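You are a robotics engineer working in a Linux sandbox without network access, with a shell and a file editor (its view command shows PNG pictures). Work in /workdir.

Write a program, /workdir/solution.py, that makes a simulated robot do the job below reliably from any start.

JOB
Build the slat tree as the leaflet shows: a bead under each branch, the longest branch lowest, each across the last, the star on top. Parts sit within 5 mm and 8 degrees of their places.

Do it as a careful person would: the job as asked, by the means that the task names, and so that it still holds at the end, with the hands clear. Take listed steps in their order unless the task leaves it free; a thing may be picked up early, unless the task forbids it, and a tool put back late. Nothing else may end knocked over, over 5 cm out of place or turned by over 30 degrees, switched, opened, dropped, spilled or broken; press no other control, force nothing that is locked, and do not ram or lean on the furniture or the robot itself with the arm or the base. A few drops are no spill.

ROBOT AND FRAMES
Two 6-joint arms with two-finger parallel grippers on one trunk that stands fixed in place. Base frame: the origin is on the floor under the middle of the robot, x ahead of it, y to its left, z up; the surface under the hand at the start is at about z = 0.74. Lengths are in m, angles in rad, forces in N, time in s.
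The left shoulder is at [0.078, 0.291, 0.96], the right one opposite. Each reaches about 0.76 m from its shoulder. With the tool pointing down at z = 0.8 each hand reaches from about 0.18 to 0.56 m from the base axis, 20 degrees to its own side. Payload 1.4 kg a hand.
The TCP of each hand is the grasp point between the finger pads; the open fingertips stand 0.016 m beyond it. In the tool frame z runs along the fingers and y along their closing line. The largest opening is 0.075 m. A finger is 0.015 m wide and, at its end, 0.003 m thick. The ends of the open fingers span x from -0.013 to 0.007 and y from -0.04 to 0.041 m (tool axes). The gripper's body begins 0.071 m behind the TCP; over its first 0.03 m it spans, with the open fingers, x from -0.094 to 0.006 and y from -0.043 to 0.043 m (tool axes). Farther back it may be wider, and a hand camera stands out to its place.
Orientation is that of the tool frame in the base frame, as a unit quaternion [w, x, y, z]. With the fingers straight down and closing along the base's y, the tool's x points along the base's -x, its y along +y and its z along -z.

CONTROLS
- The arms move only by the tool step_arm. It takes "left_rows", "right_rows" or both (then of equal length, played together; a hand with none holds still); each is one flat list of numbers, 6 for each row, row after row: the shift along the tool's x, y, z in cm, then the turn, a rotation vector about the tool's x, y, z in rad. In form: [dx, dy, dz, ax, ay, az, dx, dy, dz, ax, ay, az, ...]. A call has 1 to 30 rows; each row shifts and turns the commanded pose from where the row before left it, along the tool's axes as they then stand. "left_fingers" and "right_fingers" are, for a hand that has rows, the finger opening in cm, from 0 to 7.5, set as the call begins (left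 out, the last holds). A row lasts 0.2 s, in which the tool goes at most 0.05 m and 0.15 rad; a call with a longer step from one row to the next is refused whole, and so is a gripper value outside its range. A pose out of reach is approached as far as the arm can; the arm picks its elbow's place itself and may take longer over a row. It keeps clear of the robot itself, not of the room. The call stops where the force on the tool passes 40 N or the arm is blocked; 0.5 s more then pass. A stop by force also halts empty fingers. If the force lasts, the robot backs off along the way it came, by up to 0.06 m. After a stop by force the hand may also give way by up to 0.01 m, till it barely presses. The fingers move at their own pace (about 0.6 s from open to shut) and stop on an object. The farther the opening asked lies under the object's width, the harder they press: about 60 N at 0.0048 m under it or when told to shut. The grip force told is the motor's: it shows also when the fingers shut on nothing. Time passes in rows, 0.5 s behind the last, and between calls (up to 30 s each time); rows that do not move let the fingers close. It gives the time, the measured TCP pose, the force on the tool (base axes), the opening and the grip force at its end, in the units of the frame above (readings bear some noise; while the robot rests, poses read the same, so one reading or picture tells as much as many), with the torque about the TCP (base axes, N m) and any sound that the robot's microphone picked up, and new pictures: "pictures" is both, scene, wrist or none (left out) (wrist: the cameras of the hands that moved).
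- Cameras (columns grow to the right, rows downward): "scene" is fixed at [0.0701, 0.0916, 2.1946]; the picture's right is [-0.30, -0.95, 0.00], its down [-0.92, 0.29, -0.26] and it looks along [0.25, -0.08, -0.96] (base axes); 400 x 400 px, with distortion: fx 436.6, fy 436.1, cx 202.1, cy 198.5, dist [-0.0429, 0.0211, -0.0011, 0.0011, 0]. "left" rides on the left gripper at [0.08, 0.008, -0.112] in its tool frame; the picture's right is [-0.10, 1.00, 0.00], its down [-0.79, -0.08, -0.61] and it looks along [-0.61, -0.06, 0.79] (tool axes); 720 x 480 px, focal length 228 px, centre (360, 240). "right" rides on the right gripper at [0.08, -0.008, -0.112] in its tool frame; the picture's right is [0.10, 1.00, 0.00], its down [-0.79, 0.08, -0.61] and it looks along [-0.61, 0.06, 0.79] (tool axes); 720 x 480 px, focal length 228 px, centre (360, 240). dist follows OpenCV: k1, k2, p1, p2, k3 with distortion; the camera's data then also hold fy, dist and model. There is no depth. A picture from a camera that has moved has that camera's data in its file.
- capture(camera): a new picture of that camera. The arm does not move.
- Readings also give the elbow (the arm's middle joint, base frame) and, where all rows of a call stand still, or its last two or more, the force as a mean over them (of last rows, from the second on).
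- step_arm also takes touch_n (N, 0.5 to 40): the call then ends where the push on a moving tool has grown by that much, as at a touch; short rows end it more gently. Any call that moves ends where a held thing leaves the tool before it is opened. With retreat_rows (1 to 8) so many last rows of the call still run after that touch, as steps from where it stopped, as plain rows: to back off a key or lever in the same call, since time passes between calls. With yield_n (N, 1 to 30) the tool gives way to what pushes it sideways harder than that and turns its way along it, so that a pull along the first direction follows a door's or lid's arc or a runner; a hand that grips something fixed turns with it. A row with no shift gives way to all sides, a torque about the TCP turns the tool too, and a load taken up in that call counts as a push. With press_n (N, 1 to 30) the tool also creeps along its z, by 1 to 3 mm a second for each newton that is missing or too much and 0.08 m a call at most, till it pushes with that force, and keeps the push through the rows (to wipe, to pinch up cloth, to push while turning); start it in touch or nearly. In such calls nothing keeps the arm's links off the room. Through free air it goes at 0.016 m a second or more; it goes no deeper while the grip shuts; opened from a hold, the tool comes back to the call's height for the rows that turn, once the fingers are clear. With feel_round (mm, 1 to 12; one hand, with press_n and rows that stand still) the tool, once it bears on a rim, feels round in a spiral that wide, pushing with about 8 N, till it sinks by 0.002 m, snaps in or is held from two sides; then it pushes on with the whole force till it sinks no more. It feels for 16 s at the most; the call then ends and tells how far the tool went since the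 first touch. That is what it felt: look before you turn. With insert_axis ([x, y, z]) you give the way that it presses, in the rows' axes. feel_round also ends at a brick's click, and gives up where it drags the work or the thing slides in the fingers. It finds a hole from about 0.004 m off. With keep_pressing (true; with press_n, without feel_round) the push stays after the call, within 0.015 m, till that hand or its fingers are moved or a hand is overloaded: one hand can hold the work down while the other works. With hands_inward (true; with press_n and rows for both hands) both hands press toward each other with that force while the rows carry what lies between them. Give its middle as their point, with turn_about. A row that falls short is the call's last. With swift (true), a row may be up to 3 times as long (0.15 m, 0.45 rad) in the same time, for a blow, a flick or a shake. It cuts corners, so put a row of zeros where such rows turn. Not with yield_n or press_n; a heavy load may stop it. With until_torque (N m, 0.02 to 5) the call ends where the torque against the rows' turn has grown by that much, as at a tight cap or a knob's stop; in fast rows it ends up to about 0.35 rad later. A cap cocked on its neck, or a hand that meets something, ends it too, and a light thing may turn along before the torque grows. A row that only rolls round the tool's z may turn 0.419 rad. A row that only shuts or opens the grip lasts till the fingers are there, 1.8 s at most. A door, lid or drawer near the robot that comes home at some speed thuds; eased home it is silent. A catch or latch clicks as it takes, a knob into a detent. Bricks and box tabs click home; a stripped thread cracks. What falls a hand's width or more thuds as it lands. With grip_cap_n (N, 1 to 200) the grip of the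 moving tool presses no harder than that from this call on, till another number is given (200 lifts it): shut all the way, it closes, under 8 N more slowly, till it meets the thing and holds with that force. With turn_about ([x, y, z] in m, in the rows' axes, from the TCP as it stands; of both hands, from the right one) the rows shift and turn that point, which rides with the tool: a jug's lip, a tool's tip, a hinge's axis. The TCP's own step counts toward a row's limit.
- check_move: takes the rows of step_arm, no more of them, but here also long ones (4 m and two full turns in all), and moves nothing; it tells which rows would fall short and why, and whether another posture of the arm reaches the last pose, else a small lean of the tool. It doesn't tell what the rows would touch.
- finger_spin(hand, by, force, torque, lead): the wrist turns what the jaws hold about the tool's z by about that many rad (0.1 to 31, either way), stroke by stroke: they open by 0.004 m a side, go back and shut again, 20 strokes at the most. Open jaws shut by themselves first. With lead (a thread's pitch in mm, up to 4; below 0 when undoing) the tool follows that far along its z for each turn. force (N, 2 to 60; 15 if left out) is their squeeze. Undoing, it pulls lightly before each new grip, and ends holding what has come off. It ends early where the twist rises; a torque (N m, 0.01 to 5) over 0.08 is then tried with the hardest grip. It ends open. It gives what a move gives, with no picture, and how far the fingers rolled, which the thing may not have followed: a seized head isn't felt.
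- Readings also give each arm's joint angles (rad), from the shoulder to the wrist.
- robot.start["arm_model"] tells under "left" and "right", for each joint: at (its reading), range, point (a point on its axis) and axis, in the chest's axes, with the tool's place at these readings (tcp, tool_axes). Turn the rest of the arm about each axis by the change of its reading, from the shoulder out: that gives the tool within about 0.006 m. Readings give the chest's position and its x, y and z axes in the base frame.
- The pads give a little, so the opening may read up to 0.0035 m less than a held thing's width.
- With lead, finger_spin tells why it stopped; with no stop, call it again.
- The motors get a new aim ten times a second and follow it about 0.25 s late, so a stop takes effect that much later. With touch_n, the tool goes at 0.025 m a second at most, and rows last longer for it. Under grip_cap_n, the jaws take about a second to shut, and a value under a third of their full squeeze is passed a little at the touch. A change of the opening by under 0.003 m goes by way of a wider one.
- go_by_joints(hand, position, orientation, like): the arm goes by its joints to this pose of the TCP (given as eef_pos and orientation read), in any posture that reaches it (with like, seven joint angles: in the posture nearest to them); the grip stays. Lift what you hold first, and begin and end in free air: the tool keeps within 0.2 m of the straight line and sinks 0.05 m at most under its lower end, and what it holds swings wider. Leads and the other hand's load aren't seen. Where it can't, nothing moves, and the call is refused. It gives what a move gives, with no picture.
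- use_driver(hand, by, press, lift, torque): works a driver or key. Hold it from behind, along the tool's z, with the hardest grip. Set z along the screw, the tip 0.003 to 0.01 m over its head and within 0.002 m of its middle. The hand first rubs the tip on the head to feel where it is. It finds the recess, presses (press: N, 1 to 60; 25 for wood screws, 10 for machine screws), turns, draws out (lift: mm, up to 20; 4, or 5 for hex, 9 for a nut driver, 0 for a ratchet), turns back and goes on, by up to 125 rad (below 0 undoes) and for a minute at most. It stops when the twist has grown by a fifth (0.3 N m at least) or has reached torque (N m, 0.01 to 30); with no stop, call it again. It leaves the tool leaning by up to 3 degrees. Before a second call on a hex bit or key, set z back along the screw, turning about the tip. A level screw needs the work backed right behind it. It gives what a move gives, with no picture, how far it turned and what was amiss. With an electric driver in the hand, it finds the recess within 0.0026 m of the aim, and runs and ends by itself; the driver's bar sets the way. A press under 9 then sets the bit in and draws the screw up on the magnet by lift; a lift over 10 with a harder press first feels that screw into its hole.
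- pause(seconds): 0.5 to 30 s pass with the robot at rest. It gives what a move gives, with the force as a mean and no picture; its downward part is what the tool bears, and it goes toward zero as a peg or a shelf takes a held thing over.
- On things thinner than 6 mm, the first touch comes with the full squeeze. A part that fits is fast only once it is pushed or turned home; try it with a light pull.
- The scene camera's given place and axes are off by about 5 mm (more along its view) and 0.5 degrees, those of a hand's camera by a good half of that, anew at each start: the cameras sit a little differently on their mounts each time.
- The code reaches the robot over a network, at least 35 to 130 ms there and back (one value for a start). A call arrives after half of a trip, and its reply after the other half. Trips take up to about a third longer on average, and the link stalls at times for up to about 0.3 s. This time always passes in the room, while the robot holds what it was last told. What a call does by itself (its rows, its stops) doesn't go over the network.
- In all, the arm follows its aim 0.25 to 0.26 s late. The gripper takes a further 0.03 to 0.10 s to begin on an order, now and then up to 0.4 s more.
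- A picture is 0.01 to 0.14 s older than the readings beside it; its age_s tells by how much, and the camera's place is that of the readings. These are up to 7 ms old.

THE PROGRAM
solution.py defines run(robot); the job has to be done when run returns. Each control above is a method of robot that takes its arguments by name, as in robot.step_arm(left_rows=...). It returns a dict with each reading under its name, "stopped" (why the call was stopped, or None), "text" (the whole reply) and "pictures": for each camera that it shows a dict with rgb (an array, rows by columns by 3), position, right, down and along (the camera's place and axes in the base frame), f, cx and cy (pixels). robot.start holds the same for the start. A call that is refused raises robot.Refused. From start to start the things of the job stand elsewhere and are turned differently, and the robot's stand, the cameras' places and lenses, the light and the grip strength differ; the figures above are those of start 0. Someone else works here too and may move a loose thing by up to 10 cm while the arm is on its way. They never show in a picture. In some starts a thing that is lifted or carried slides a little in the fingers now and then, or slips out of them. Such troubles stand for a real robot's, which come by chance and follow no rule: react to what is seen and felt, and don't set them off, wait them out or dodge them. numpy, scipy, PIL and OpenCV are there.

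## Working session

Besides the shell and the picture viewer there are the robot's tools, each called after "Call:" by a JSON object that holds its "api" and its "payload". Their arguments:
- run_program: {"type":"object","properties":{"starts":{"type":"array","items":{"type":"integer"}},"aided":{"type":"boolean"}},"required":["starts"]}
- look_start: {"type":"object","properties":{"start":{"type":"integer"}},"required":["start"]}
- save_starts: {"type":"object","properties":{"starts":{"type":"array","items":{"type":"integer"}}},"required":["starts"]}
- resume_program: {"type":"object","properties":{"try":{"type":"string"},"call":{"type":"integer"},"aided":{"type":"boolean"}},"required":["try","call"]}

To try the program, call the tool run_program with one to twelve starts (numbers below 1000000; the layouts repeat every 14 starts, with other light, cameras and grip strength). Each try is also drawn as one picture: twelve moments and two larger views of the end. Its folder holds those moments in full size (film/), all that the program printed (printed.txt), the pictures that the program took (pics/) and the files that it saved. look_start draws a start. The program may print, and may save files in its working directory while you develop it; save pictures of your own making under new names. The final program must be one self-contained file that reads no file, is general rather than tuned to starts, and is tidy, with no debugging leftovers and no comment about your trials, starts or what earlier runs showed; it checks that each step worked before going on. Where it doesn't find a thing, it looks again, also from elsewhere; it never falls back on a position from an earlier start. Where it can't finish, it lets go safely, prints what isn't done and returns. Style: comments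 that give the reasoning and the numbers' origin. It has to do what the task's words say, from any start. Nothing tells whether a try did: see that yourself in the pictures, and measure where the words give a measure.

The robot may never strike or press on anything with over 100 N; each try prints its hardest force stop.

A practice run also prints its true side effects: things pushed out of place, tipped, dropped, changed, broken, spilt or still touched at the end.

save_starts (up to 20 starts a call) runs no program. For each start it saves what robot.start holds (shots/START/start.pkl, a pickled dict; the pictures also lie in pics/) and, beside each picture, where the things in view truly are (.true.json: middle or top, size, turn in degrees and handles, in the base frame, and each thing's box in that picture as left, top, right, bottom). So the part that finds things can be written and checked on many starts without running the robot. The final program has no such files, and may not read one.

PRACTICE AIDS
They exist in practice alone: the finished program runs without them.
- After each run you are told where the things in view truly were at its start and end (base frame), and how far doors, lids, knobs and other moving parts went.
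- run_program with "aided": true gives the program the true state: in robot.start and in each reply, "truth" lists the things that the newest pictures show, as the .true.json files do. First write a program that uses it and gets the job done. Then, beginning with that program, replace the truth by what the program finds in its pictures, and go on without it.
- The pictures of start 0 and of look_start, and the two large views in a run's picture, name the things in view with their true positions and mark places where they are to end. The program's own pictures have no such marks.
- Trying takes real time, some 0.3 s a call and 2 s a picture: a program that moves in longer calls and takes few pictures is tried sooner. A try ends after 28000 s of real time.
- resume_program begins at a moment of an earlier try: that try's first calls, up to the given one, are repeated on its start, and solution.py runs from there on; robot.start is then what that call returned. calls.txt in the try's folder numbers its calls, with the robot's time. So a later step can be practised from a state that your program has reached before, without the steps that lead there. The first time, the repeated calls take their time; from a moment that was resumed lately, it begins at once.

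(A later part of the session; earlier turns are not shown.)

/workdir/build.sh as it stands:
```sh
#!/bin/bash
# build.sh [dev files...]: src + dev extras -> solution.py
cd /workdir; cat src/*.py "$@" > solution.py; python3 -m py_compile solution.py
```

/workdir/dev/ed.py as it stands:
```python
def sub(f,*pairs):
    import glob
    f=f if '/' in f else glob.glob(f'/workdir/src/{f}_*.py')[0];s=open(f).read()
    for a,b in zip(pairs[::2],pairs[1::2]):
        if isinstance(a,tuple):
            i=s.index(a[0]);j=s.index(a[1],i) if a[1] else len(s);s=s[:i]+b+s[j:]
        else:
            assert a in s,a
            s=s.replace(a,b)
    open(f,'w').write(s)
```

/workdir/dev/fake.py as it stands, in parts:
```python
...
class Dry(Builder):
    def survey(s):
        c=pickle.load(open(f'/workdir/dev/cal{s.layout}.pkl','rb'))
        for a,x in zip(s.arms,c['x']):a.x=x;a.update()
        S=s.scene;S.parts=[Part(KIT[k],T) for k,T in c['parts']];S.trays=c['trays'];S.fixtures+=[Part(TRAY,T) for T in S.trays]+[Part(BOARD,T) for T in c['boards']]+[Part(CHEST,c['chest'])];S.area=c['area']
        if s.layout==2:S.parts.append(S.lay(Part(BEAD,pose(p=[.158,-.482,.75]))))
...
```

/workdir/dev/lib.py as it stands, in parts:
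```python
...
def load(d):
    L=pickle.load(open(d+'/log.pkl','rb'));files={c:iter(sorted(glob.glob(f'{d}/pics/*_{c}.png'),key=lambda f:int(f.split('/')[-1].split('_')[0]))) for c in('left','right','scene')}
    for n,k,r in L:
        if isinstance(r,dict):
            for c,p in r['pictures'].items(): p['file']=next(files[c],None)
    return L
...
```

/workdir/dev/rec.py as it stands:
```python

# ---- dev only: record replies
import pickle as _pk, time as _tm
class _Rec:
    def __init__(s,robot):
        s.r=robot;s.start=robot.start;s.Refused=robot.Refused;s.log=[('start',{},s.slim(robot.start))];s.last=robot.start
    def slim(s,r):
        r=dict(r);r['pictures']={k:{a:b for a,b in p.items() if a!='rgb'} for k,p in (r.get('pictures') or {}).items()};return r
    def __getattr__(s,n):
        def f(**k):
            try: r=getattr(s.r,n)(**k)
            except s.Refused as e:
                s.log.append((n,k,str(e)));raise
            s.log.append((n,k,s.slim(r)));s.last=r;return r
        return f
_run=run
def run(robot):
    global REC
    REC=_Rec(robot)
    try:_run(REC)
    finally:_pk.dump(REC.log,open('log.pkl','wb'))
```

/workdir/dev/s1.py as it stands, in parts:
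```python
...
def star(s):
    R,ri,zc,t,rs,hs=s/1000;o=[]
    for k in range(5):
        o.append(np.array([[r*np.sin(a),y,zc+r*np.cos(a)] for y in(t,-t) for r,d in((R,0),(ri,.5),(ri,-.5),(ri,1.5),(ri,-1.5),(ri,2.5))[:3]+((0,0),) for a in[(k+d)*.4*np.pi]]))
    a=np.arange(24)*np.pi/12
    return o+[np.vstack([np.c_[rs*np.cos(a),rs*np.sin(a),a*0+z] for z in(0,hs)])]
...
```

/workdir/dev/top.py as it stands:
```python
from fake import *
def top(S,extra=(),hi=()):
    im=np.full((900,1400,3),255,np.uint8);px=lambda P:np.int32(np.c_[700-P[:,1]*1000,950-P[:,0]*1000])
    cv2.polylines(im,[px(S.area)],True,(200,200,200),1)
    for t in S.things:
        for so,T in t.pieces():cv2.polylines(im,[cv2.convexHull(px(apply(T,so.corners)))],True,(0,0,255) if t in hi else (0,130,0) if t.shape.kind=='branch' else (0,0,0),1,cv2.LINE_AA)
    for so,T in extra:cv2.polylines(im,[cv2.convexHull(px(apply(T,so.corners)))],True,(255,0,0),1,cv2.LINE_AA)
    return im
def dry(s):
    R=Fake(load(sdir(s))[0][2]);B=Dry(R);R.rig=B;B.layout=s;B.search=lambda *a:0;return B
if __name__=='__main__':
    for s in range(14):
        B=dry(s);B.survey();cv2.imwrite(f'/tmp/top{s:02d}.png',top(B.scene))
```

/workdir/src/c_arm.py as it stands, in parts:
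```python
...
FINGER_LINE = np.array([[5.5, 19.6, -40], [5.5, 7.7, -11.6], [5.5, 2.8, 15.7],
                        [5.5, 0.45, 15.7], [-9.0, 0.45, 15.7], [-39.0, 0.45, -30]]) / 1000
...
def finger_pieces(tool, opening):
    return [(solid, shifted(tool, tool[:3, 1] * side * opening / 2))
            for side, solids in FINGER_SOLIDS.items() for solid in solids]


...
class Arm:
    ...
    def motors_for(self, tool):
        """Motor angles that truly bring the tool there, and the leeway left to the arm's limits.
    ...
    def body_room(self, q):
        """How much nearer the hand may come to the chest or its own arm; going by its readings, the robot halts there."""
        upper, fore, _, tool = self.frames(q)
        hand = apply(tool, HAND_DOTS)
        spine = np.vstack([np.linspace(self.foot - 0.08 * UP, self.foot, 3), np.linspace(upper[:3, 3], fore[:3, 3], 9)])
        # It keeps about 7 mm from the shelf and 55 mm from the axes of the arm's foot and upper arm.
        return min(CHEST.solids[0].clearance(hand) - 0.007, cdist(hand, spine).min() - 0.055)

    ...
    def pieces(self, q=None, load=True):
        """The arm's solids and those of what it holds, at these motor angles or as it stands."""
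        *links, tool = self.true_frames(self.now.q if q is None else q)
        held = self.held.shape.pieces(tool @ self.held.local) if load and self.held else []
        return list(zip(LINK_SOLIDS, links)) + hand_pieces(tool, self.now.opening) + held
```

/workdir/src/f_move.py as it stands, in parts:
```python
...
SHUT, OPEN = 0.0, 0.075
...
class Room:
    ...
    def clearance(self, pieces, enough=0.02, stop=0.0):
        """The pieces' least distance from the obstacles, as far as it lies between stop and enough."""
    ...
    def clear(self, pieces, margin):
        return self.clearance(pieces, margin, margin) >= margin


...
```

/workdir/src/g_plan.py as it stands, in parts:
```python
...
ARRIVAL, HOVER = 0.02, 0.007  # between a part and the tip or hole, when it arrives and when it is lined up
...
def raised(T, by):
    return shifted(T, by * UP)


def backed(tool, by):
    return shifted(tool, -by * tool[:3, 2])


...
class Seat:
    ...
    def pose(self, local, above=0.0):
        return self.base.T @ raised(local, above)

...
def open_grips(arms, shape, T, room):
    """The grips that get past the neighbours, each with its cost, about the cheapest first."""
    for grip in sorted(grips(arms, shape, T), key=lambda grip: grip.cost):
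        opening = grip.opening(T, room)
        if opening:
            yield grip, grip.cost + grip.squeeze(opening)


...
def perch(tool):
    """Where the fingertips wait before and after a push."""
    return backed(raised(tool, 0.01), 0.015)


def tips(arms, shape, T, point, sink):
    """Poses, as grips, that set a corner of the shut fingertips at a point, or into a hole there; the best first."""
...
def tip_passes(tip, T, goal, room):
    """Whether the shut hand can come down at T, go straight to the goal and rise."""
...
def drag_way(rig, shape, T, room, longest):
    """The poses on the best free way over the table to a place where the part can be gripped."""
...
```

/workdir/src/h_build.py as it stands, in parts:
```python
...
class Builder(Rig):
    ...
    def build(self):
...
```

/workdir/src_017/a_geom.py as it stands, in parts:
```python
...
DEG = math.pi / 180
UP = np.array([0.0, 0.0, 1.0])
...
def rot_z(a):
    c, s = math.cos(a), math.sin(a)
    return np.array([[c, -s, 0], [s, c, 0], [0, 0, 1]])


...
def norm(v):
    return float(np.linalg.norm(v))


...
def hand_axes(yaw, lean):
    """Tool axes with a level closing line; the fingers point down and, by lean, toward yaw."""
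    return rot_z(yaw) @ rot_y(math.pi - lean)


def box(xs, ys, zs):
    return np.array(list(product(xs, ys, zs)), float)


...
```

```bash
cd /workdir/dev; cat > t10.py <<'E'
from top import *
B=dry(2);B.survey();S=B.scene
p=[p for p in S.parts if p.shape.length==.136][0]
S.parts=[q for q in S.parts if q.shape.kind in('stand','star')]+[p]
shape,T,room=p.shape,p.T,B.room(p)
for x in np.arange(.18,.27,.012):
    print(round(x,3),[round(min((c for g,c in open_grips(B.arms,shape,pose(T[:3,:3],[x,y,T[2,3]]),room)),default=9),2).__float__() for y in np.arange(-.15,.04,.03)])
E
python3 t10.py
```

```text
0.18 [9.0, 9.0, 9.0, 9.0, 9.0, 9.0, 9.0]
0.192 [9.0, 9.0, 9.0, 9.0, 9.0, 9.0, 9.0]
0.204 [9.0, 9.0, 9.0, 9.0, 9.0, 9.0, 9.0]
0.216 [9.0, 9.0, 9.0, 9.0, 9.0, 9.0, 9.0]
0.228 [9.0, 9.0, 9.0, 9.0, 9.0, 9.0, 9.0]
0.24 [9.0, 9.0, 9.0, 9.0, 9.0, 9.0, 9.0]
0.252 [1.46, 1.5, 1.56, 1.58, 1.55, 1.52, 1.48]
0.264 [0.91, 0.91, 0.92, 0.92, 0.92, 0.91, 0.91]
```

```bash
cd /workdir/dev; cat > t11.py <<'E'
from top import *
import lib
B=dry(2);orig=lib.plan_drag
def pd(rig,p):
    r=orig(rig,p);shape,T,room=p.shape,p.T,rig.room(p)
    hole = T[:3, 3] + shape.height / 2 * UP
    hooks = tips(B.arms, shape, T, hole, True);h2=[hook for hook in hooks if tip_passes(hook, T, T, room)]
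    way=drag_way(B,shape,T,room,.6)
    print('\nat',T[:2,3],len(hooks),len(h2),'way',[w[:2,3] for w in way[::3]],r and r.goal[:2,3])
    cv2.imwrite('/tmp/m.png',top(B.scene,[pc for w in way for pc in shape.pieces(w)],[p]))
    return r
lib.plan_drag=pd;lib.MAX_MISHAPS=1
B.build()
E
python3 t11.py
```

```text
put bead; 
at [0.176 0.2  ] 2 1 way [array([0.176, 0.2  ]), array([0.175, 0.164]), array([0.175, 0.128]), array([0.175, 0.092]), array([0.175, 0.056]), array([0.198, 0.02 ]), array([ 0.234, -0.016]), array([ 0.234, -0.052]), array([ 0.258, -0.076])] [0.176 0.176]
push 136 mm branch; 
at [0.176 0.176] 1 1 way [array([0.176, 0.176]), array([0.175, 0.14 ]), array([0.175, 0.104]), array([0.175, 0.068]), array([0.187, 0.032]), array([ 0.222, -0.004]), array([ 0.234, -0.04 ]), array([ 0.246, -0.076])] None
Trying again: no hand gets at the 136 mm branch
MISHAP no hand gets at the 136 mm branch; 
```

```bash
cd /workdir/dev; cat > t8.py <<'E'
from top import *
B=dry(2);B.survey();S=B.scene
p=[p for p in S.parts if p.shape.length==.136][0]
S.parts=[q for q in S.parts if q.shape.length<.137]
shape,T,room=p.shape,p.T,B.room(p)
for y in (.2,.14,.08):
  point = np.array([.176,y,.752]);out=[]
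  for yaw, lean, roll in product(np.arange(0, 360, 15) * DEG, np.arange(22, 61, 4) * DEG, np.arange(0, 360, 20) * DEG):
        R = hand_axes(yaw, lean) @ rot_z(roll)
        corner, *sides = FINGER_LINE[[3, 1, 4] if R[2, 0] < 0 else [4, 3, 5]] * [1, 0, 1] @ R.T
        slope = min((side - corner)[2] / norm(side - corner) for side in sides)
        if slope>.33:
            tool = pose(R, point - corner -  (0.007 * slope) * UP)
            for a in B.arms:
                q,l=a.motors_for(tool)
                if l>0:out.append((min(l,a.motors_for(perch(tool))[1]),a.name,round(yaw/DEG),round(lean/DEG),round(roll/DEG),round(slope,2),np.array([a.body_room(q),a.body_room(a.motors_for(perch(tool))[0])]+[min(room.clearance(f(t)) for t in (tool,perch(tool))) for f in (body_pieces,a.links,lambda t:finger_pieces(t,0))])*1e3))
  print(y)
  for o in sorted(out,key=lambda o:-o[0])[:12]:print(*o[1:])
E
python3 t8.py
```

```text
0.2
left 180 34 180 0.39 [ 9.124  4.799 20.    20.     0.071]
left 225 42 220 0.34 [ 6.497  3.554 17.735 20.    -0.719]
left 180 30 180 0.45 [ 6.943  3.331 20.    20.     0.527]
left 195 38 200 0.34 [ 6.657  3.146 20.    20.    -0.58 ]
left 225 38 220 0.4 [ 5.287  2.761 17.783 20.    -0.258]
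left 210 38 200 0.34 [ 5.488  2.267 20.    20.    -0.413]
left 225 34 220 0.43 [ 4.361  2.211 17.715 20.     0.392]
left 165 38 160 0.34 [ 5.391  1.713 20.    20.    -0.58 ]
left 180 26 180 0.44 [ 4.423  1.55  20.    20.     1.456]
left 195 34 200 0.4 [ 4.56   1.18  20.    20.    -0.145]
left 210 34 200 0.4 [ 2.907  0.276 20.    20.     0.093]
left 165 34 160 0.4 [ 3.939  0.214 20.    20.    -0.125]
0.14
left 180 34 180 0.39 [ 7.481  3.201 15.069 20.     0.273]
left 225 42 220 0.34 [ 5.363  2.799 17.735 20.    -0.678]
left 210 38 200 0.34 [ 5.012  1.608 20.    20.    -0.28 ]
left 180 30 180 0.45 [ 5.036  1.574 20.    20.     0.762]
left 225 38 220 0.4 [ 4.754  1.317 17.783 20.    -0.169]
left 195 38 200 0.34 [ 4.724  1.022 17.051 20.    -0.58 ]
left 165 38 160 0.34 [ 4.176  0.273  4.77  20.    -0.58 ]
left 195 34 200 0.4 [ 3.132  0.233 20.    20.    -0.054]
left 225 34 220 0.43 [ 3.496 -0.057 18.232 20.     0.537]
left 180 26 180 0.44 [ 2.378 -0.367 20.    20.     1.723]
left 210 34 200 0.4 [ 2.489 -0.379 20.    20.     0.318]
left 165 34 160 0.4 [ 2.583 -0.555 11.419 20.    -0.028]
0.08
left 225 42 220 0.34 [ 3.724  1.682 15.316 20.     2.223]
left 180 34 180 0.39 [ 6.272  1.324 15.069 20.     9.948]
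left 210 38 200 0.34 [ 4.579  0.923 12.56  20.     3.861]
left 225 38 220 0.4 [ 1.842  0.015 17.783 20.     3.75 ]
right 180 34 180 0.39 [ 4.203 -0.161 15.069 20.     9.948]
left 180 30 180 0.45 [ 4.067 -0.26  20.    20.    10.776]
right 150 38 160 0.34 [ 3.806 -0.8    8.604 20.    11.374]
left 195 38 200 0.34 [ 3.323 -1.234  7.49  20.     7.269]
left 165 38 160 0.34 [ 2.871 -1.235 11.571 20.    11.618]
left 210 34 200 0.4 [ 1.903 -1.241 17.487 20.     5.321]
left 150 38 160 0.34 [ 2.213 -1.429  8.604 20.    11.374]
right 195 34 200 0.4 [ 1.952 -1.466 13.89  20.     8.674]
```

```bash
cd /workdir/dev; python3 - <<'E'
from ed import sub
sub('c','(0.794, 0.86)), box((-0.1, 0.16), (-0.43, 0.43), [0.79])),','(0.8, 0.86)), box((-0.1, 0.154), (-0.43, 0.43), [0.79])),')
sub('g','room.clear(finger_pieces(tool, SHUT), 0.0005)','room.clear(finger_pieces(tool, SHUT), margin)',
'def tip_passes(tip, T, goal, room):','def tip_passes(tip, T, goal, room, margin=0.002):',
'backed(raised(tool, 0.01), 0.015)','backed(raised(tool, HOVER), ARRIVAL)',
'np.arange(25, 61, 7) * DEG','np.arange(25, 61, 5) * DEG',
'''    hooks = [hook for hook in hooks if tip_passes(hook, T, T, room)]
''','''    margins = 0.002, -0.001  # if need be, the fingers use the millimetre by which a rim is taken too thick
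    hooks = [hook for hook in hooks if tip_passes(hook, T, T, room, margins[-1])]
''','''            for hook in hooks:
                if tip_passes(hook, T, goal, room):''','''            for margin, hook in product(margins, hooks):
                if tip_passes(hook, T, goal, room, margin):''')
sub('h','for by in (0.0075, -0.0025))','for by in (HOVER, -0.0025))','raised(arm.tool, 0.008), perch','raised(arm.tool, HOVER), perch')
E
python3 t11.py
```

```text
put bead; 
at [0.176 0.2  ] 14 1 way [array([0.176, 0.2  ]), array([0.175, 0.164]), array([0.175, 0.128]), array([0.175, 0.092]), array([0.175, 0.056]), array([0.198, 0.02 ]), array([ 0.234, -0.016]), array([ 0.234, -0.052]), array([ 0.258, -0.076])] [0.175 0.08 ]
push 136 mm branch; 
at [0.175 0.08 ] 4 4 way [array([0.175, 0.08 ]), array([0.175, 0.044]), array([0.186, 0.008]), array([ 0.21 , -0.028]), array([ 0.234, -0.064])] [0.174 0.02 ]
push 136 mm branch; 
at [0.174 0.02 ] 4 4 way [array([0.174, 0.02 ]), array([ 0.198, -0.016]), array([ 0.222, -0.052]), array([ 0.246, -0.076])] [ 0.21  -0.028]
push 136 mm branch; 
at [ 0.21  -0.028] 303 154 way [array([ 0.21 , -0.028]), array([ 0.222, -0.064]), array([ 0.258, -0.076])] [ 0.234 -0.076]
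push 136 mm branch; 
at [ 0.234 -0.076] 423 178 way [array([ 0.234, -0.076])] [ 0.258 -0.076]
push 136 mm branch; put bead; put 70 mm branch; put bead; 
```

```bash
cd /workdir/dev; python3 t7.py | head -3; python3 t8.py | head -14; cd ..; ./build.sh dev/dbg.py dev/rec.py; cp -r src src_020
```

```text
clear -0.0012928659299355494
14
1 [('left', np.float64(0.77))]
0.2
left 180 34 180 0.39 [12.314 10.109 20.    20.     0.071]
left 195 38 200 0.34 [ 9.308  7.977 20.    20.    -0.58 ]
left 180 30 180 0.45 [ 9.846  7.535 20.    20.     0.527]
left 210 38 200 0.34 [ 8.603  6.931 20.    20.    -0.413]
left 165 38 160 0.34 [ 9.634  6.657 20.    20.    -0.58 ]
left 225 42 220 0.34 [ 6.497  8.579 17.735 20.    -0.719]
left 195 34 200 0.4 [ 7.016  6.404 20.    20.    -0.145]
left 225 34 220 0.43 [ 6.936  5.686 17.715 20.     0.392]
left 150 38 160 0.34 [ 6.9    5.409 11.488 20.    -0.361]
left 225 38 220 0.4 [ 5.287  7.882 17.783 20.    -0.258]
left 165 34 160 0.4 [ 7.028  4.998 20.    20.    -0.125]
left 195 30 200 0.47 [ 5.131  4.905 20.    20.     0.319]
0.14
```

Call:
{"api": "run_program", "payload": {"starts": [16,19,20,22], "aided": true}}

```text
start 16: the program ran to its end; ended at 728 s after 309 calls; force stops 0; side effects: none; picture: runs/020_start16/film.png
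truly, at the start (base frame, m): log slice stand middle [0.432, -0.081, 0.758], turned -90.0 degrees; square tree trunk middle [0.345, -0.3, 0.749], turned -90.0 degrees; tree bead middle [0.241, -0.133, 0.748], turned -87.0 degrees; tree branch middle [0.274, 0.243, 0.75], turned 105.0 degrees; tree bead middle [0.339, -0.486, 0.752], turned 179.0 degrees; tree branch middle [0.457, 0.275, 0.75], turned -90.0 degrees; tree bead middle [0.191, -0.148, 0.748], turned 115.0 degrees; tree branch middle [0.176, 0.201, 0.746], turned -91.0 degrees; tree bead middle [0.304, -0.621, 0.748], turned 56.0 degrees; tree branch middle [0.401, 0.295, 0.75], turned -90.0 degrees; tree bead middle [0.158, -0.482, 0.748], turned 158.0 degrees; tree branch middle [0.428, 0.15, 0.75], turned 5.0 degrees; tree bead middle [0.227, -0.218, 0.748], turned 61.0 degrees; tree branch middle [0.223, 0.414, 0.746], turned -145.0 degrees; tree bead middle [0.299, -0.367, 0.752], turned -1.0 degrees; tree branch middle [0.262, 0.019, 0.746], turned -134.0 degrees
truly, at the end (base frame, m): log slice stand middle [0.432, -0.081, 0.758], turned -90.0 degrees; square tree trunk middle [0.432, -0.079, 0.867], turned -90.0 degrees; tree bead middle [0.432, -0.081, 0.784], turned -83.0 degrees; tree branch middle [0.432, -0.081, 0.798], turned 0.0 degrees; tree bead middle [0.432, -0.081, 0.812], turned 159.0 degrees; tree branch middle [0.432, -0.08, 0.826], turned -90.0 degrees; tree bead middle [0.191, -0.148, 0.748], turned 115.0 degrees; tree branch middle [0.169, 0.018, 0.746], turned -91.0 degrees; tree bead middle [0.304, -0.621, 0.748], turned 56.0 degrees; tree branch middle [0.401, 0.295, 0.75], turned -90.0 degrees; tree bead middle [0.158, -0.482, 0.748], turned 158.0 degrees; tree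 branch middle [0.428, 0.15, 0.75], turned 5.0 degrees; tree bead middle [0.227, -0.218, 0.748], turned 61.0 degrees; tree branch middle [0.223, 0.414, 0.746], turned -145.0 degrees; tree bead middle [0.432, -0.08, 0.84], turned 138.0 degrees; tree branch middle [0.262, 0.019, 0.746], turned -134.0 degrees
Trying again: the right hand can't reach a pose
Trying again: the right hand can't reach a pose
Trying again: no hand gets at the 136 mm branch
Trying again: the right hand can't reach a pose
Trying again: the right hand can't reach a pose
Trying again: no hand gets at the 136 mm branch
Not mounted: 136 mm branch, bead, 114 mm branch, bead, 92 mm branch, bead, 70 mm branch, bead, 48 mm branch, star

start 19: the program ran to its end; ended at 1076 s after 522 calls; force stops 0; side effects: none; picture: runs/020_start19/film.png
truly, at the start (base frame, m): log slice stand middle [0.41, 0.001, 0.758], turned -7.0 degrees; square tree trunk middle [0.494, -0.148, 0.749], turned -90.0 degrees; tree bead middle [0.685, 0.133, 0.748], turned -42.0 degrees; tree branch middle [0.488, 0.354, 0.75], turned -93.0 degrees; tree bead middle [0.686, -0.335, 0.748], turned 131.0 degrees; tree branch middle [0.748, 0.389, 0.746], turned -67.0 degrees; tree bead middle [0.418, -0.319, 0.752], turned 104.0 degrees; tree branch middle [0.395, 0.366, 0.75], turned -146.0 degrees; tree bead middle [0.69, -0.009, 0.748], turned -66.0 degrees; tree branch middle [0.608, 0.361, 0.75], turned -78.0 degrees; tree bead middle [0.627, -0.24, 0.752], turned 131.0 degrees; tree branch middle [0.619, 0.07, 0.746], turned -173.0 degrees; tree bead middle [0.559, -0.29, 0.752], turned -29.0 degrees; tree branch middle [0.424, 0.56, 0.746], turned 126.0 degrees; tree bead middle [0.606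, 0.004, 0.748], turned 51.0 degrees; tree branch middle [0.338, 0.155, 0.746], turned 66.0 degrees
truly, at the end (base frame, m): log slice stand middle [0.412, 0.003, 0.758], turned -9.0 degrees; tree bead middle [0.411, 0.003, 0.895], turned -62.0 degrees; tree branch middle [0.412, 0.003, 0.798], turned 171.0 degrees; tree bead middle [0.411, 0.004, 0.923], turned -158.0 degrees; tree branch middle [0.412, 0.003, 0.826], turned -99.0 degrees; tree bead middle [0.412, 0.003, 0.839], turned -143.0 degrees; tree branch middle [0.412, 0.003, 0.853], turned 171.0 degrees; tree bead middle [0.411, 0.004, 0.951], turned -109.0 degrees; tree branch middle [0.412, 0.004, 0.881], turned -99.0 degrees; tree bead middle [0.412, 0.003, 0.867], turned 160.0 degrees; tree branch middle [0.411, 0.004, 0.909], turned 170.0 degrees; tree bead middle [0.412, 0.003, 0.812], turned 93.0 degrees; tree branch middle [0.411, 0.004, 0.937], turned 81.0 degrees; tree bead middle [0.412, 0.002, 0.784], turned 1.0 degrees; tree branch middle [0.411, 0.005, 0.965], turned -9.0 degrees; tree top star middle [0.411, 0.005, 1.002], turned 168.0 degrees
Trying again: the 136 mm branch did not go on
The tree is built.

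start 20: the program ran to its end; ended at 1184 s after 553 calls; force stops 0; side effects: none; picture: runs/020_start20/film.png
truly, at the start (base frame, m): log slice stand middle [0.483, -0.013, 0.758], turned -167.0 degrees; square tree trunk middle [0.388, -0.218, 0.749], turned -92.0 degrees; tree bead middle [0.345, -0.345, 0.752], turned -179.0 degrees; tree branch middle [0.391, 0.351, 0.75], turned -86.0 degrees; tree bead middle [0.27, -0.378, 0.752], turned -85.0 degrees; tree branch middle [0.694, 0.408, 0.746], turned -122.0 degrees; tree bead middle [0.413, -0.339, 0.752], turned -28.0 degrees; tree branch middle [0.282, 0.294, 0.75], turned -86.0 degrees; tree bead middle [0.313, -0.111, 0.748], turned -44.0 degrees; tree branch middle [0.335, 0.304, 0.75], turned -80.0 degrees; tree bead middle [0.269, 0.041, 0.748], turned -18.0 degrees; tree branch middle [0.334, 0.101, 0.746], turned -79.0 degrees; tree bead middle [0.601, -0.24, 0.748], turned -33.0 degrees; tree branch middle [0.459, 0.266, 0.75], turned 59.0 degrees; tree bead middle [0.502, -0.435, 0.752], turned 26.0 degrees; tree branch middle [0.25, 0.114, 0.746], turned 7.0 degrees
truly, at the end (base frame, m): log slice stand middle [0.487, -0.012, 0.758], turned -165.0 degrees; tree bead middle [0.484, -0.012, 0.895], turned -54.0 degrees; tree branch middle [0.487, -0.012, 0.798], turned 105.0 degrees; tree bead middle [0.485, -0.012, 0.923], turned 61.0 degrees; tree branch middle [0.486, -0.012, 0.826], turned -165.0 degrees; tree bead middle [0.486, -0.012, 0.839], turned -32.0 degrees; tree branch middle [0.485, -0.012, 0.853], turned -75.0 degrees; tree bead middle [0.485, -0.012, 0.867], turned 10.0 degrees; tree branch middle [0.485, -0.012, 0.881], turned -165.0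 degrees; tree bead middle [0.487, -0.011, 0.784], turned -161.0 degrees; tree branch middle [0.484, -0.012, 0.909], turned -75.0 degrees; tree bead middle [0.487, -0.012, 0.812], turned -33.0 degrees; tree branch middle [0.484, -0.012, 0.937], turned 15.0 degrees; tree bead middle [0.484, -0.011, 0.951], turned 155.0 degrees; tree branch middle [0.483, -0.012, 0.965], turned -76.0 degrees; tree top star middle [0.483, -0.012, 1.002], turned 105.0 degrees
bead: the right hand fell short of its way
Trying again: the right hand fell short of its way
The tree is built.

start 22: the program ran to its end; ended at 1246 s after 593 calls; force stops 0; side effects: none; picture: runs/020_start22/film.png
truly, at the start (base frame, m): log slice stand middle [0.461, -0.004, 0.758], turned -13.0 degrees; square tree trunk middle [0.495, -0.15, 0.749], turned -90.0 degrees; tree bead middle [0.346, -0.02, 0.748], turned 2.0 degrees; tree branch middle [0.669, 0.055, 0.746], turned 85.0 degrees; tree bead middle [0.502, -0.41, 0.748], turned -98.0 degrees; tree branch middle [0.607, 0.425, 0.75], turned -90.0 degrees; tree bead middle [0.35, -0.433, 0.748], turned 77.0 degrees; tree branch middle [0.345, 0.137, 0.746], turned -99.0 degrees; tree bead middle [0.738, -0.226, 0.748], turned 68.0 degrees; tree branch middle [0.581, 0.608, 0.746], turned -12.0 degrees; tree bead middle [0.482, -0.197, 0.752], turned 57.0 degrees; tree branch middle [0.601, 0.201, 0.746], turned -106.0 degrees; tree bead middle [0.313, -0.17, 0.748], turned 52.0 degrees; tree branch middle [0.318, 0.445, 0.746], turned -74.0 degrees; tree bead middle [0.599, -0.041, 0.748], turned -106.0 degrees; tree branch middle [0.498, 0.195, 0.746], turned 72.0 degrees
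truly, at the end (base frame, m): log slice stand middle [0.461, -0.008, 0.758], turned -13.0 degrees; tree bead middle [0.461, -0.008, 0.784], turned 33.0 degrees; tree branch middle [0.462, -0.009, 0.798], turned 77.0 degrees; tree bead middle [0.462, -0.009, 0.839], turned 16.0 degrees; tree branch middle [0.462, -0.009, 0.826], turned 166.0 degrees; tree bead middle [0.462, -0.009, 0.867], turned 75.0 degrees; tree branch middle [0.461, -0.009, 0.853], turned -103.0 degrees; tree bead middle [0.461, -0.009, 0.923], turned 120.0 degrees; tree branch middle [0.461, -0.009, 0.881], turned -13.0 degrees; tree bead middle [0.462, -0.009, 0.812], turned 139.0 degrees; tree branch middle [0.461, -0.009, 0.909], turned 77.0 degrees; tree bead middle [0.461, -0.008, 0.951], turned 29.0 degrees; tree branch middle [0.461, -0.009, 0.937], turned 167.0 degrees; tree bead middle [0.462, -0.009, 0.895], turned -107.0 degrees; tree branch middle [0.461, -0.009, 0.965], turned -102.0 degrees; tree top star middle [0.462, -0.01, 1.002], turned 76.0 degrees
star: the trunk is no longer where it was
Trying again: the star did not go on
The tree is built.
```

```bash
cd /workdir
cat > dev/s6.py <<'E'
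import pickle,glob,sys,numpy as np
for d in sorted(sum((glob.glob(f'/workdir/runs/{a}*/log.pkl') for a in sys.argv[1:]),[])):
    L=pickle.load(open(d,'rb'));st=None;o=[];star=None
    for n,k,r in L:
        if not isinstance(r,dict):continue
        T={t['name']:t for t in r.get('truth',[])}
        st=T.get('log slice stand',st);star=T.get('tree top star',star)
        t=T.get('square tree trunk')
        if t and st and abs(t['centre'][2]-.867)<.002:
            v=tuple(int(x) for x in np.round((np.array(t['centre'])-st['centre'])[:2]*1e3))
            if not o or o[-1]!=v:o.append(v)
    print(d[14:26],'star',np.round((np.array(star['centre'])-st['centre'])*1e3) if star else None,' '.join(f'{a},{b}' for a,b in o[::3]))
E
python3 dev/s6.py 011 017 020; grep -n -B14 -A6 MISHAP runs/020_start20/log.txt | cut -c1-230;  grep -B12 -A3 MISHAP runs/020_start22/log.txt | cut -c1-260
```

```text
011_start15/ star None 
011_start16/ star [ 176. -275.   13.] -1,-1 -1,1 2,2 4,-1 3,0
011_start19/ star None 0,0 -2,-1 0,0
011_start21/ star [ -3.   1. 244.] 0,0 0,0 -2,-1 0,0 -2,-1 -2,0 0,1 -1,1 -1,0 -2,-1 0,0 1,0
011_start24/ star [ 291. -306.   13.] 0,0 -1,0 0,0 -1,0 0,0 -3,2 2,-4 -1,0 -2,1 -2,1 0,0 2,-5 -1,1 0,0
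011_start25/ star [ 199. -164.   13.] -1,0 0,0 2,-4 0,0 0,0
017_start15/ star None -1,-1 0,0 -1,0 2,0 3,0 2,0 1,-1 5,2 3,0 2,0 -1,-1 0,-1 0,-1 -1,-1 -1,-2 -2,0 -1,-1
017_start18/ star None -2,0 0,3 0,2 -1,2 0,0 1,-1 0,-1 0,-1 -1,0 -2,-1 -1,-1 -1,0 -1,-1
017_start19/ star None 0,-1 1,0 -2,1 1,0
017_start20/ star [ 178. -355.   -7.] 0,-1 -1,0 -1,-1 2,-3 0,-3
017_start22/ star None 0,0 1,0 -1,0 0,0 -1,-2 0,-1 -3,-2 0,-3 -1,-2 0,0 1,-1
017_start25/ star [ 199. -165.   13.] 0,0 1,0 0,0 -1,2 0,1 2,1 0,4 0,2 0,2 0,2 0,2 0,2 1,2 1,2 2,3
020_start16/ star [ 176. -275.   13.] -1,0 1,1 1,1 2,1 0,0
020_start19/ star None -1,0 5,0 -2,-1 -2,1 -1,1 -1,3 -2,2 -2,2 -1,0 0,0 -1,1 0,1 -1,1 2,2
020_start20/ star [ -4.   0. 244.] 0,0 -2,1 -1,-2 0,1 -2,3 -1,0 -2,1 -2,1 -2,0 -2,1 -2,0 -1,0 -2,0
020_start22/ star None 0,1 -2,1 -2,0 -2,-1 -3,-1 -2,0 1,0
208-[303 75s] tree stand 0.00/0 d[-2.8  0.1 -0.1] tilt 0.0/0 yaw 104.7/-165 z0.758 | trunk 0.85/233 d[-2.1  0.1 -0.8] tilt 1.1/1 yaw 14.7/-75 z0.867 | bead 0.90/67 d[-1.  -0.9 -0.4] tilt 0.6/1 yaw 135.0/8 z1.001
209-[303 75s] off 0.007 [-0.44  2.16  0.87] [-0.72  0.95  0.26] [-1.8  2.3  0.7]
210-[305 75s] tree stand 0.89/6 d[-2.8 -1.3  0.1] tilt 0.0/0 yaw 104.7/-165 z0.758 | trunk 0.85/230 d[-1.9 -0.2 -0.5] tilt 1.1/1 yaw 14.7/-75 z0.867 | bead 0.86/69 d[-0.8 -0.9 -0. ] tilt 0.7/0 yaw 135.0/8 z0.999
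211-[305 75s] off 0.007 [-1.44  1.2  -0.99] [-0.3   0.5   0.36] [-4.4  3.1 -1. ]
212-[307 75s] tree stand 0.00/0 d[-2.8 -0.3  0. ] tilt 0.0/0 yaw 104.7/-165 z0.758 | trunk 0.86/237 d[-1.8 -0.  -0.5] tilt 1.1/1 yaw 14.7/-75 z0.867 | bead 0.93/50 d[-1.  -1.1  0.2] tilt 1.8/0 yaw 135.1/8 z1.002
213-[307 75s] off 0.007 [ 1.52 -1.    2.23] [-0.82 -0.46  0.36] [-6.9  5.6 -3.1]
214-[309 75s] tree stand 0.00/0 d[-2.7 -0.1 -0. ] tilt 0.0/0 yaw 104.7/-165 z0.758 | trunk 0.85/235 d[-1.7 -0.1 -0.6] tilt 1.2/1 yaw 14.8/-75 z0.867 | bead 0.92/68 d[-0.6 -0.8 -0.1] tilt 1.0/1 yaw 135.3/8 z1.0
215-[309 75s] off 0.007 [-0.19 -0.56  0.04] [-0.08  0.16  0.51] [-3.1  2.5 -0.4]
216-[311 75s] tree stand 0.92/11 d[-1.3  0.5  0.1] tilt 0.1/0 yaw 104.8/-165 z0.758 | trunk 0.82/192 d[ 0.1  0.8 -0.4] tilt 1.5/1 yaw 14.9/-75 z0.867 | bead 0.87/69 d[-0.9  1.2  0.3] tilt 1.0/1 yaw 135.3/8 z0.979
217-[311 75s] off -0.012 [-1.11  0.15 -1.75] [0.83 0.79 0.49] [ 3.7 -2.6  2.8]
218-[312 75s] down 0.0082 [0.07 1.21 0.51] [-0.5 -0.9  3.2]
219-[315 76s] tree stand 0.44/143 d[-0.4  3.2  1.4] tilt 0.1/0 yaw 104.8/-165 z0.758 | trunk 0.84/197 d[0.1 2.2 0.3] tilt 1.2/1 yaw 14.9/-75 z0.867
220-[315 76s] take 114 mm branch right 47.0 1.0779
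221-[320 76s] before branch 0.95/58 d[-1.4  5.9  0.6] tilt 0.0/0 yaw 100.5/-80 z0.75
222:[324 76s] MISHAP the right hand fell short of its way
223-[330 77s] sighted 114 mm branch 0.9366 True [335.46 303.67 749.85] 99.8759 [0. 0. 1.]
224-[330 77s] search 
225-[330 77s] take 114 mm branch right 47.0 1.369
226-[335 77s] before branch 0.89/57 d[-2.2  4.8  0.3] tilt 0.0/0 yaw 100.2/-80 z0.75
227-[336 77s] settle [-1.51 -1.16 -0.03] [ -5.9 -10.5   3.5]
228-[337 77s] settle [1.13 1.46 1.24] [-5.6 -9.7  2.4]
[548 105s] off 0.02 [ 1.18 -7.63 -3.78] [-0.93  1.98  0.64] [4.3 1.5 3.7]
[550 106s] tree stand 0.70/7 d[-2.7  0.4 -0. ] tilt 0.0/0 yaw -103.0/-13 z0.758 | trunk 0.52/21 d[-0.9  0.5 -0.7] tilt 1.2/1 yaw -12.9/-103 z0.867 | star 0.77/118
[550 106s] off 0.007 [-0.06 -1.98 -1.97] [-1.37 -0.48  0.57] [8.7 1.8 3.6]
[552 106s] tree stand 0.70/7 d[-1.5 -1.2 -0.2] tilt 0.0/0 yaw -103.0/-13 z0.758 | trunk 0.49/24 d[ 0.7 -1.6 -1.3] tilt 1.1/1 yaw -13.0/-103 z0.867 | star 0.74/114
[552 106s] off 0.007 [-2.42 -0.42 -0.97] [-0.56  0.91 -1.08] [ 2.2  0.3 -1.2]
[554 106s] tree stand 0.70/7 d[-1.1 -1.3 -0.2] tilt 0.0/0 yaw -103.0/-13 z0.758 | trunk 0.78/33 d[ 0.8 -1.5 -1.2] tilt 1.1/1 yaw -12.9/-103 z0.867 | star 0.76/110
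[554 106s] off 0.007 [2.54 0.46 4.68] [ 0.74 -0.02 -0.41] [-3.4 -0.8 -0.6]
[556 107s] tree stand 0.65/6 d[-2.4  0.4 -0.1] tilt 0.0/0 yaw -102.9/-13 z0.758 | trunk 0.73/29 d[-1.   0.5 -0.9] tilt 1.1/1 yaw -12.9/-103 z0.867 | star 0.78/109
[556 107s] off 0.007 [ 2.77 -1.75  1.27] [-0.69 -0.42  0.04] [-5.2 -3.  -2.7]
[558 107s] tree stand 0.70/7 d[-2.2  0.4 -0.2] tilt 0.0/0 yaw -103.0/-13 z0.758 | trunk 0.25/19 d[-0.3  0.2 -1.1] tilt 1.3/1 yaw -13.0/-103 z0.867 | star 0.78/119
[559 109s] tree stand 0.70/7 d[-2.2  0.3 -0.2] tilt 0.0/0 yaw -103.0/-13 z0.758 | trunk 0.21/19 d[-0.4  0.1 -1. ] tilt 1.2/1 yaw -13.0/-103 z0.867
[562 111s] tree stand 0.72/101 d[-1.4 -0.7 -0.1] tilt 0.0/0 yaw -102.9/-13 z0.758 | trunk 0.32/7 d[-0.3 -1.  -0.1] tilt 0.2/0 yaw -12.9/-103 z0.866
[567 111s] MISHAP the star did not go on
[568 111s] held star 0.78/62
[568 111s] in hand 1 [ 1.07 -0.75 -1.97] [ 1.49 -7.68  4.92]
[568 111s] mount star 0.541
```

```bash
cd /workdir/dev; cat k8.py; python3 k8.py ../runs/020_start20 319 325; python3 - <<'E'
import pickle
for s in (16,19,20,22):
    L=pickle.load(open(f'/workdir/runs/020_start{s}/log.pkl','rb'))
    print(s,[i for i,(n,k,r) in enumerate(L) if n=='go_by_joints'])
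E
grep -B16 MISHAP ../runs/020_start19/log.txt | cut -c1-260
```

```text
from lib import *
L=pickle.load(open(sys.argv[1]+'/log.pkl','rb'))
st=L[0][2];arms={n:Arm(n,st) for n in('left','right')}
a0,a1=int(sys.argv[2]),int(sys.argv[3])
for i,(n,k,r) in enumerate(L):
    if n=='go_by_joints':
        w,x,y,z=k['orientation'];arms[k['hand']].aim=pose(Rotation.from_quat([x,y,z,w]).as_matrix(),k['position'])
    for a in arms.values():
        rows=np.reshape(k.get(a.name+'_rows',[]),(-1,6))
        for row in rows:
            a.aim=a.aim@pose(rot(row[3:]),row[:3]/100)
            if a0<=i<=a1 and len(sys.argv)>4:print('    ',a.aim[:3,3],a.solve(a.aim)[0],round(a.solve(a.aim)[1],3),round(a.elbow_room(a.solve(a.aim)[0]),3))
        if a0<=i<=a1 and isinstance(r,dict) and (len(rows) or k.get('hand')==a.name):
            p=Posture(a,r);print(i,n,a.name,len(rows),'t',r['t'],'aim',a.aim[:3,3],'err',(p.read-a.aim)[:3,3]*1e3,'q',p.q,'lag',(a.solve(a.aim)[0]-p.q),'F',p.force,'w',p.opening,r['stopped'],r.get('heard'))
319 step_arm right 9 t 699.1 aim [0.336 0.259 0.811] err [6.117 1.459 1.896] q [ 1.011  1.048  1.139  0.145  1.069 -0.571] lag [ 0.003  0.012 -0.035  0.061 -0.015  0.005] F [-5.5 -9.6  3.2] w 0.0453 None None
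320 step_arm right 1 t 699.9 aim [0.336 0.259 0.811] err [6.117 1.559 1.896] q [ 1.011  1.048  1.141  0.143  1.068 -0.573] lag [ 0.003  0.012 -0.037  0.063 -0.015  0.008] F [-5.1 -7.7  1.6] w 0.0453 None None
321 step_arm right 9 t 702.4 aim [0.331 0.282 0.776] err [ 9.407 11.409 14.82 ] q [ 1.041  1.199  0.957  0.127  1.081 -0.548] lag [ 0.002  0.014 -0.015  0.083 -0.002  0.02 ] F [-5.3 -8.8  6.7] w 0.0453 None None
322 go_by_joints right 0 t 703.2 aim [0.341 0.293 0.791] err [0.2 2.8 2.7] q [ 1.041  1.202  0.949  0.12   1.075 -0.545] lag [-0.    -0.003  0.008  0.007  0.006 -0.003] F [3.4 4.9 0.8] w 0.0453 None None
323 step_arm right 4 t 704.7 aim [0.341 0.293 0.791] err [0.5 2.8 3. ] q [ 1.041  1.201  0.951  0.117  1.075 -0.545] lag [ 0.    -0.001  0.006  0.01   0.006 -0.003] F [1.4 2.9 0.3] w 0.0453 None None
324 step_arm right 11 t 707.5 aim [0.336 0.264 0.814] err [-0.805 -2.6   -6.096] q [ 1.016  1.084  1.06   0.242  1.056 -0.561] lag [ 0.001 -0.01   0.005 -0.013 -0.003 -0.006] F [ 5.8 10.9 -3.3] w 0.0453 None None
325 step_arm right 10 t 710.8 aim [0.416 0.244 1.036] err [ 0.871  0.935 -8.105] q [ 0.855  0.785  1.038  0.128  0.89  -0.492] lag [-0.003 -0.014  0.008 -0.013 -0.011  0.007] F [ 1.3  1.8 -3.2] w 0.0453 None None
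16 [1, 2]
19 [1, 2]
20 [1, 2, 179, 322]
22 [1, 2]
[229 52s] take 136 mm branch left 42.0 0.9262
[232 52s] before branch 0.91/72 d[-0.3 -0.9 -0.2] tilt 0.0/0 yaw 33.6/-146 z0.75
[233 52s] settle [-1.63 -1.17 -0.68] [-2.   0.2  4.4]
[234 52s] settle [-0.13 -0.31  0.2 ] [ 2.1 -0.2 -0.7]
[235 52s] width 0.0228 0.024
[237 52s] held branch 0.87/58 d[-0.2 -3.   0. ] tilt 0.4/0 yaw 33.3/-147 z0.786
[237 52s] in hand 1 [-0.89  0.09  0.64] [ 0.56  0.4  -0.31]
[237 52s] mount 136 mm branch 0.1354
[242 52s] tree stand 0.75/153 d[-1.3 -3.1  0.1] tilt 0.1/0 yaw 171.2/-9 z0.758 | trunk 0.84/181 d[-0.3 -2.1 -0.8] tilt 1.4/179 yaw -8.9/81 z0.867 | branch 0.84/117 d[ 0.3 -2.  -0.6] tilt 1.2/1 yaw -8.9/171 z1.011
[242 52s] off 0.02 [ 2.68 -2.67 -0.29] [ 1.14 -0.4  -0.02] [-3.6  5.7 -5.2]
[244 53s] tree stand 0.62/186 d[ 1.  -0.4  0.3] tilt 0.1/0 yaw 171.3/-9 z0.758 | trunk 0.85/161 d[ 1.6  0.1 -0.4] tilt 1.5/179 yaw -8.7/81 z0.867 | branch 0.86/119 d[1.  0.2 0.3] tilt 1.7/1 yaw -9.6/170 z0.997
[244 53s] off 0.007 [-2.39 -3.56 -0.71] [-0.58  0.77 -0.93] [ 3.1 -5.2  2.1]
[246 53s] tree stand 0.63/173 d[ 0.1 -0.5  0.1] tilt 0.1/0 yaw 171.3/-9 z0.758 | trunk 0.84/166 d[ 0.6 -0.  -0.5] tilt 1.5/179 yaw -8.7/81 z0.867 | branch 0.83/118 d[ 1.   0.3 -0.2] tilt 1.1/1 yaw -9.0/171 z0.999
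[246 53s] off 0.007 [ 1.28 -0.42  0.88] [ 0.6  -0.11 -0.21] [-3.4  4.1 -2.8]
[248 53s] tree stand 0.71/157 d[ 1.  -2.   0.3] tilt 0.1/0 yaw 171.3/-9 z0.758 | trunk 0.85/165 d[1.6 0.1 0.8] tilt 1.7/178 yaw -8.6/81 z0.866 | branch 0.82/112 d[ 1.1 -0.  -0.1] tilt 4.4/4 yaw -8.1/172 z0.991
[248 53s] off -0.012 [ 1.73  2.94 11.73] [-4.32 -4.26  0.4 ] [ 3.4 -4.5  5.8]
[249 53s] MISHAP the 136 mm branch did not go on
```

```bash
cd /workdir/dev; python3 k8.py ../runs/020_start20 315 319; python3 k8.py ../runs/020_start20 333 338;python3 k8.py ../runs/020_start20 176 181;  grep -E '^\[1(7[5-9]|8[0-3]) ' ../runs/020_start20/log.txt | cut -c1-250; cd ..; ls runs/020_start20/pics | sed -n '1,3p;200,204p'; ls runs/020_start20/show_03[12]* runs/020_start20/show_017*; cat dev/rp.py
```

```text
315 step_arm left 1 t 687.7 aim [0.454 0.016 0.919] err [ 1.846 -0.164  1.105] q [ 0.598  0.317  1.901  0.069  1.452 -0.172] lag [ 0.     0.001 -0.004  0.014 -0.009 -0.013] F [ 5.4 -4.9 -0.8] w 0.0394 None None
315 step_arm right 1 t 687.7 aim [ 0.421 -0.092  1.099] err [-7.185 -6.149 -4.373] q [ 0.365 -0.076  1.704  0.62   1.07  -0.472] lag [ 0.011  0.094 -0.151  0.128  0.004 -0.015] F [-1.3 -0.1  0. ] w 0.0745 None None
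316 step_arm left 16 t 691.9 aim [0.299 0.424 0.984] err [-0.407  0.283 -1.92 ] q [-0.462 -0.1    1.902  1.087  1.475 -0.494] lag [ 0.007  0.002 -0.009  0.009  0.008 -0.005] F [ 0.4 -1.6 -3.1] w 0.0394 None None
317 step_arm right 4 t 693.5 aim [ 0.421 -0.092  1.099] err [-7.185 -5.549 -4.473] q [ 0.367 -0.074  1.702  0.622  1.07  -0.474] lag [ 0.009  0.091 -0.149  0.126  0.005 -0.013] F [0.3 0.2 0.9] w 0.0453 None None
318 step_arm right 12 t 696.6 aim [0.422 0.145 0.945] err [-3.596 -2.73   3.443] q [ 0.783  0.604  1.403  0.278  1.067 -0.528] lag [-0.004  0.047 -0.083  0.075 -0.01  -0.007] F [-6.5 -6.4 -0.3] w 0.0453 None None
319 step_arm right 9 t 699.1 aim [0.336 0.259 0.811] err [6.117 1.459 1.896] q [ 1.011  1.048  1.139  0.145  1.069 -0.571] lag [ 0.003  0.012 -0.035  0.061 -0.015  0.005] F [-5.5 -9.6  3.2] w 0.0453 None None
333 step_arm right 12 t 733.4 aim [0.392 0.163 1.013] err [-1.104 -4.003 -0.246] q [ 0.809  0.56   1.251  0.446  0.966 -0.493] lag [ 0.001  0.008 -0.002 -0.021 -0.012 -0.005] F [-5.4 -5.8 -1.2] w 0.0453 None None
334 step_arm right 10 t 736.1 aim [0.339 0.258 0.81 ] err [-3.074 -2.282 -1.624] q [ 1.013  1.054  1.121  0.206  1.066 -0.551] lag [ 0.     0.003 -0.008 -0.006  0.008 -0.011] F [-6.2 -9.5  2.3] w 0.0453 None None
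335 step_arm right 1 t 736.9 aim [0.339 0.258 0.81 ] err [-2.874 -1.882 -1.224] q [ 1.013  1.052  1.124  0.199  1.066 -0.552] lag [ 0.     0.005 -0.012  0.001  0.008 -0.011] F [-5.6 -8.4  2.2] w 0.0453 None None
336 step_arm right 9 t 739.4 aim [0.331 0.28  0.775] err [-1.559 -1.248  2.553] q [ 1.044  1.189  0.984  0.193  1.082 -0.528] lag [ 0.     0.013 -0.016  0.002  0.007  0.006] F [ -5.9 -10.5   3.5] w 0.0453 None None
337 step_arm right 2 t 740.5 aim [0.331 0.279 0.775] err [0.785 2.339 4.133] q [ 1.042  1.198  0.963  0.199  1.083 -0.53 ] lag [-0.     0.009 -0.012  0.022  0.003  0.001] F [-5.6 -9.7  2.4] w 0.0453 None None
338 step_arm right 2 t 741.5 aim [0.33  0.278 0.774] err [1.264 2.107 3.839] q [ 1.042  1.198  0.964  0.204  1.081 -0.529] lag [ 0.     0.004 -0.     0.009  0.    -0.002] F [0.9 2.9 2.3] w 0.0453 None None
176 step_arm right 11 t 410.2 aim [ 0.474 -0.011  1.01 ] err [-3.43   1.675 -2.976] q [ 0.612  0.243  1.7    0.255  1.516 -0.172] lag [-0.005 -0.007  0.012 -0.026  0.004 -0.009] F [8.1 5.3 1.2] w 0.0256 None None
177 step_arm left 1 t 411.1 aim [0.459 0.088 1.091] err [ 1.419  1.194 -0.996] q [ 0.29   0.398  1.044  1.183  0.821 -0.948] lag [ 0.001  0.004 -0.01   0.013 -0.008 -0.013] F [ 0.8 -0.8 -0.8] w 0.0748 None None
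177 step_arm right 1 t 411.1 aim [ 0.474 -0.011  1.01 ] err [-3.63   1.175 -3.276] q [ 0.612  0.239  1.71   0.245  1.517 -0.172] lag [-0.004 -0.003  0.002 -0.016  0.003 -0.009] F [6.  4.4 1. ] w 0.0256 None None
178 step_arm right 18 t 415.5 aim [ 0.473 -0.009  0.902] err [12.838 14.353 28.403] q [ 0.59   0.371  1.921 -0.187  1.434 -0.132] lag [-0.008  0.018  0.011  0.087  0.005  0.005] F [-3.1 -1.6 11. ] w 0.025 None None
179 go_by_joints right 0 t 416.4 aim [0.486 0.005 0.93 ] err [1.4 1.4 3.2] q [ 0.589  0.369  1.92  -0.198  1.428 -0.133] lag [0.001 0.002 0.001 0.011 0.005 0.   ] F [2.8 2.5 2.5] w 0.025 None None
180 step_arm right 4 t 418.1 aim [0.486 0.005 0.93 ] err [1.  1.9 3.3] q [ 0.59   0.369  1.919 -0.196  1.429 -0.134] lag [-0.     0.002  0.001  0.01   0.005  0.001] F [-2.3 -1.1  0.2] w 0.0388 None None
181 step_arm right 9 t 420.5 aim [ 0.46  -0.021  0.958] err [1.763 0.222 1.03 ] q [ 0.563  0.2    2.028 -0.133  1.401 -0.15 ] lag [ 0.001 -0.002  0.002  0.007 -0.003 -0.007] F [ 6.7  4.  -1. ] w 0.0388 None None
[175 62s] tree stand 0.88/56 d[ 0.8 -0.2  0.3] tilt 0.1/0 yaw 104.2/-167 z0.758 | trunk 0.90/275 d[ 1.1  0.1 -0.7] tilt 0.9/1 yaw 14.3/-77 z0.867 | bead 0.79/57 d[ 0.1 -0.4 -0.2] tilt 1.2/4 yaw 134.6/-8 z1.002
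[175 62s] off 0.007 [ 0.87 -1.07  2.08] [0.54 1.87 0.33] [-6.4 -2.3 -2.9]
[177 63s] tree stand 0.84/83 d[0.4 1.1 0.3] tilt 0.0/0 yaw 104.2/-167 z0.758 | trunk 0.91/259 d[ 0.4  2.2 -0.7] tilt 0.7/1 yaw 14.2/-76 z0.867 | bead 0.89/58 d[-0.1  1.6  0.3] tilt 4.5/5 yaw 134.3/-8 z0.98
[177 63s] off -0.012 [-0.13 -0.65 -0.49] [-2.4  -3.73  0.11] [6.  4.4 1. ]
[182 63s] tree stand 0.73/141 d[0.3 0.2 1.5] tilt 0.0/0 yaw 104.0/-166 z0.758 | trunk 0.90/306 d[0.7 0.4 1.6] tilt 0.2/0 yaw 13.9/-77 z0.866
[182 64s] push 158 mm branch left
000_left.json
000_left.png
000_right.json
230_left.png
233_left.json
233_left.png
238_left.json
238_left.png
runs/020_start20/show_0171_tree.jpg
runs/020_start20/show_0173_tree.jpg
runs/020_start20/show_0175_tree.jpg
runs/020_start20/show_0177_tree.jpg
runs/020_start20/show_0311_tree.jpg
runs/020_start20/show_0315_tree.jpg
runs/020_start20/show_0320_before.jpg
"""Replay: run the current source against a recorded run's replies (no robot); stops where the calls differ."""
from lib import *
import lib
class Stop(BaseException):pass
class Replay:
    class Refused(Exception):pass
    def __init__(s,d,upto):
        s.L=load(d);s.i=0;s.upto=upto;s.start=s.get(0)
    def get(s,i):
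        r=s.L[i][2]
        if isinstance(r,str):raise s.Refused(r)
        s.last=dict(r,pictures={c:pic(p) for c,p in r['pictures'].items()});return s.last
    def __getattr__(s,n):
        def f(**k):
            s.i+=1
            if s.i>s.upto or s.i>=len(s.L):raise Stop
            n0,k0,_=s.L[s.i]
            if n0!=n or set(k)!=set(k0) or any(np.shape(k[a])!=np.shape(k0[a]) or (not isinstance(k[a],str) and not np.allclose(k[a],k0[a],atol=.05)) for a in k):print('DIFFERS at',s.i);raise Stop
            return s.get(s.i)
        return f
def replay(d,upto,log=False):
    R=Replay('/workdir/runs/'+d,upto);B=Builder(R);lib.SHOW=lambda *a:0;lib.LOG=(lambda *a:print(R.i,*a)) if log else lambda *a:0
    try:B.build()
    except Stop:pass
    return B
if __name__=='__main__':
    B=replay(sys.argv[1],int(sys.argv[2]))
    for a in B.arms:print(a.name,a.errors['zero']/DEG,a.errors['sag']/DEG,a.errors['foot'])
```

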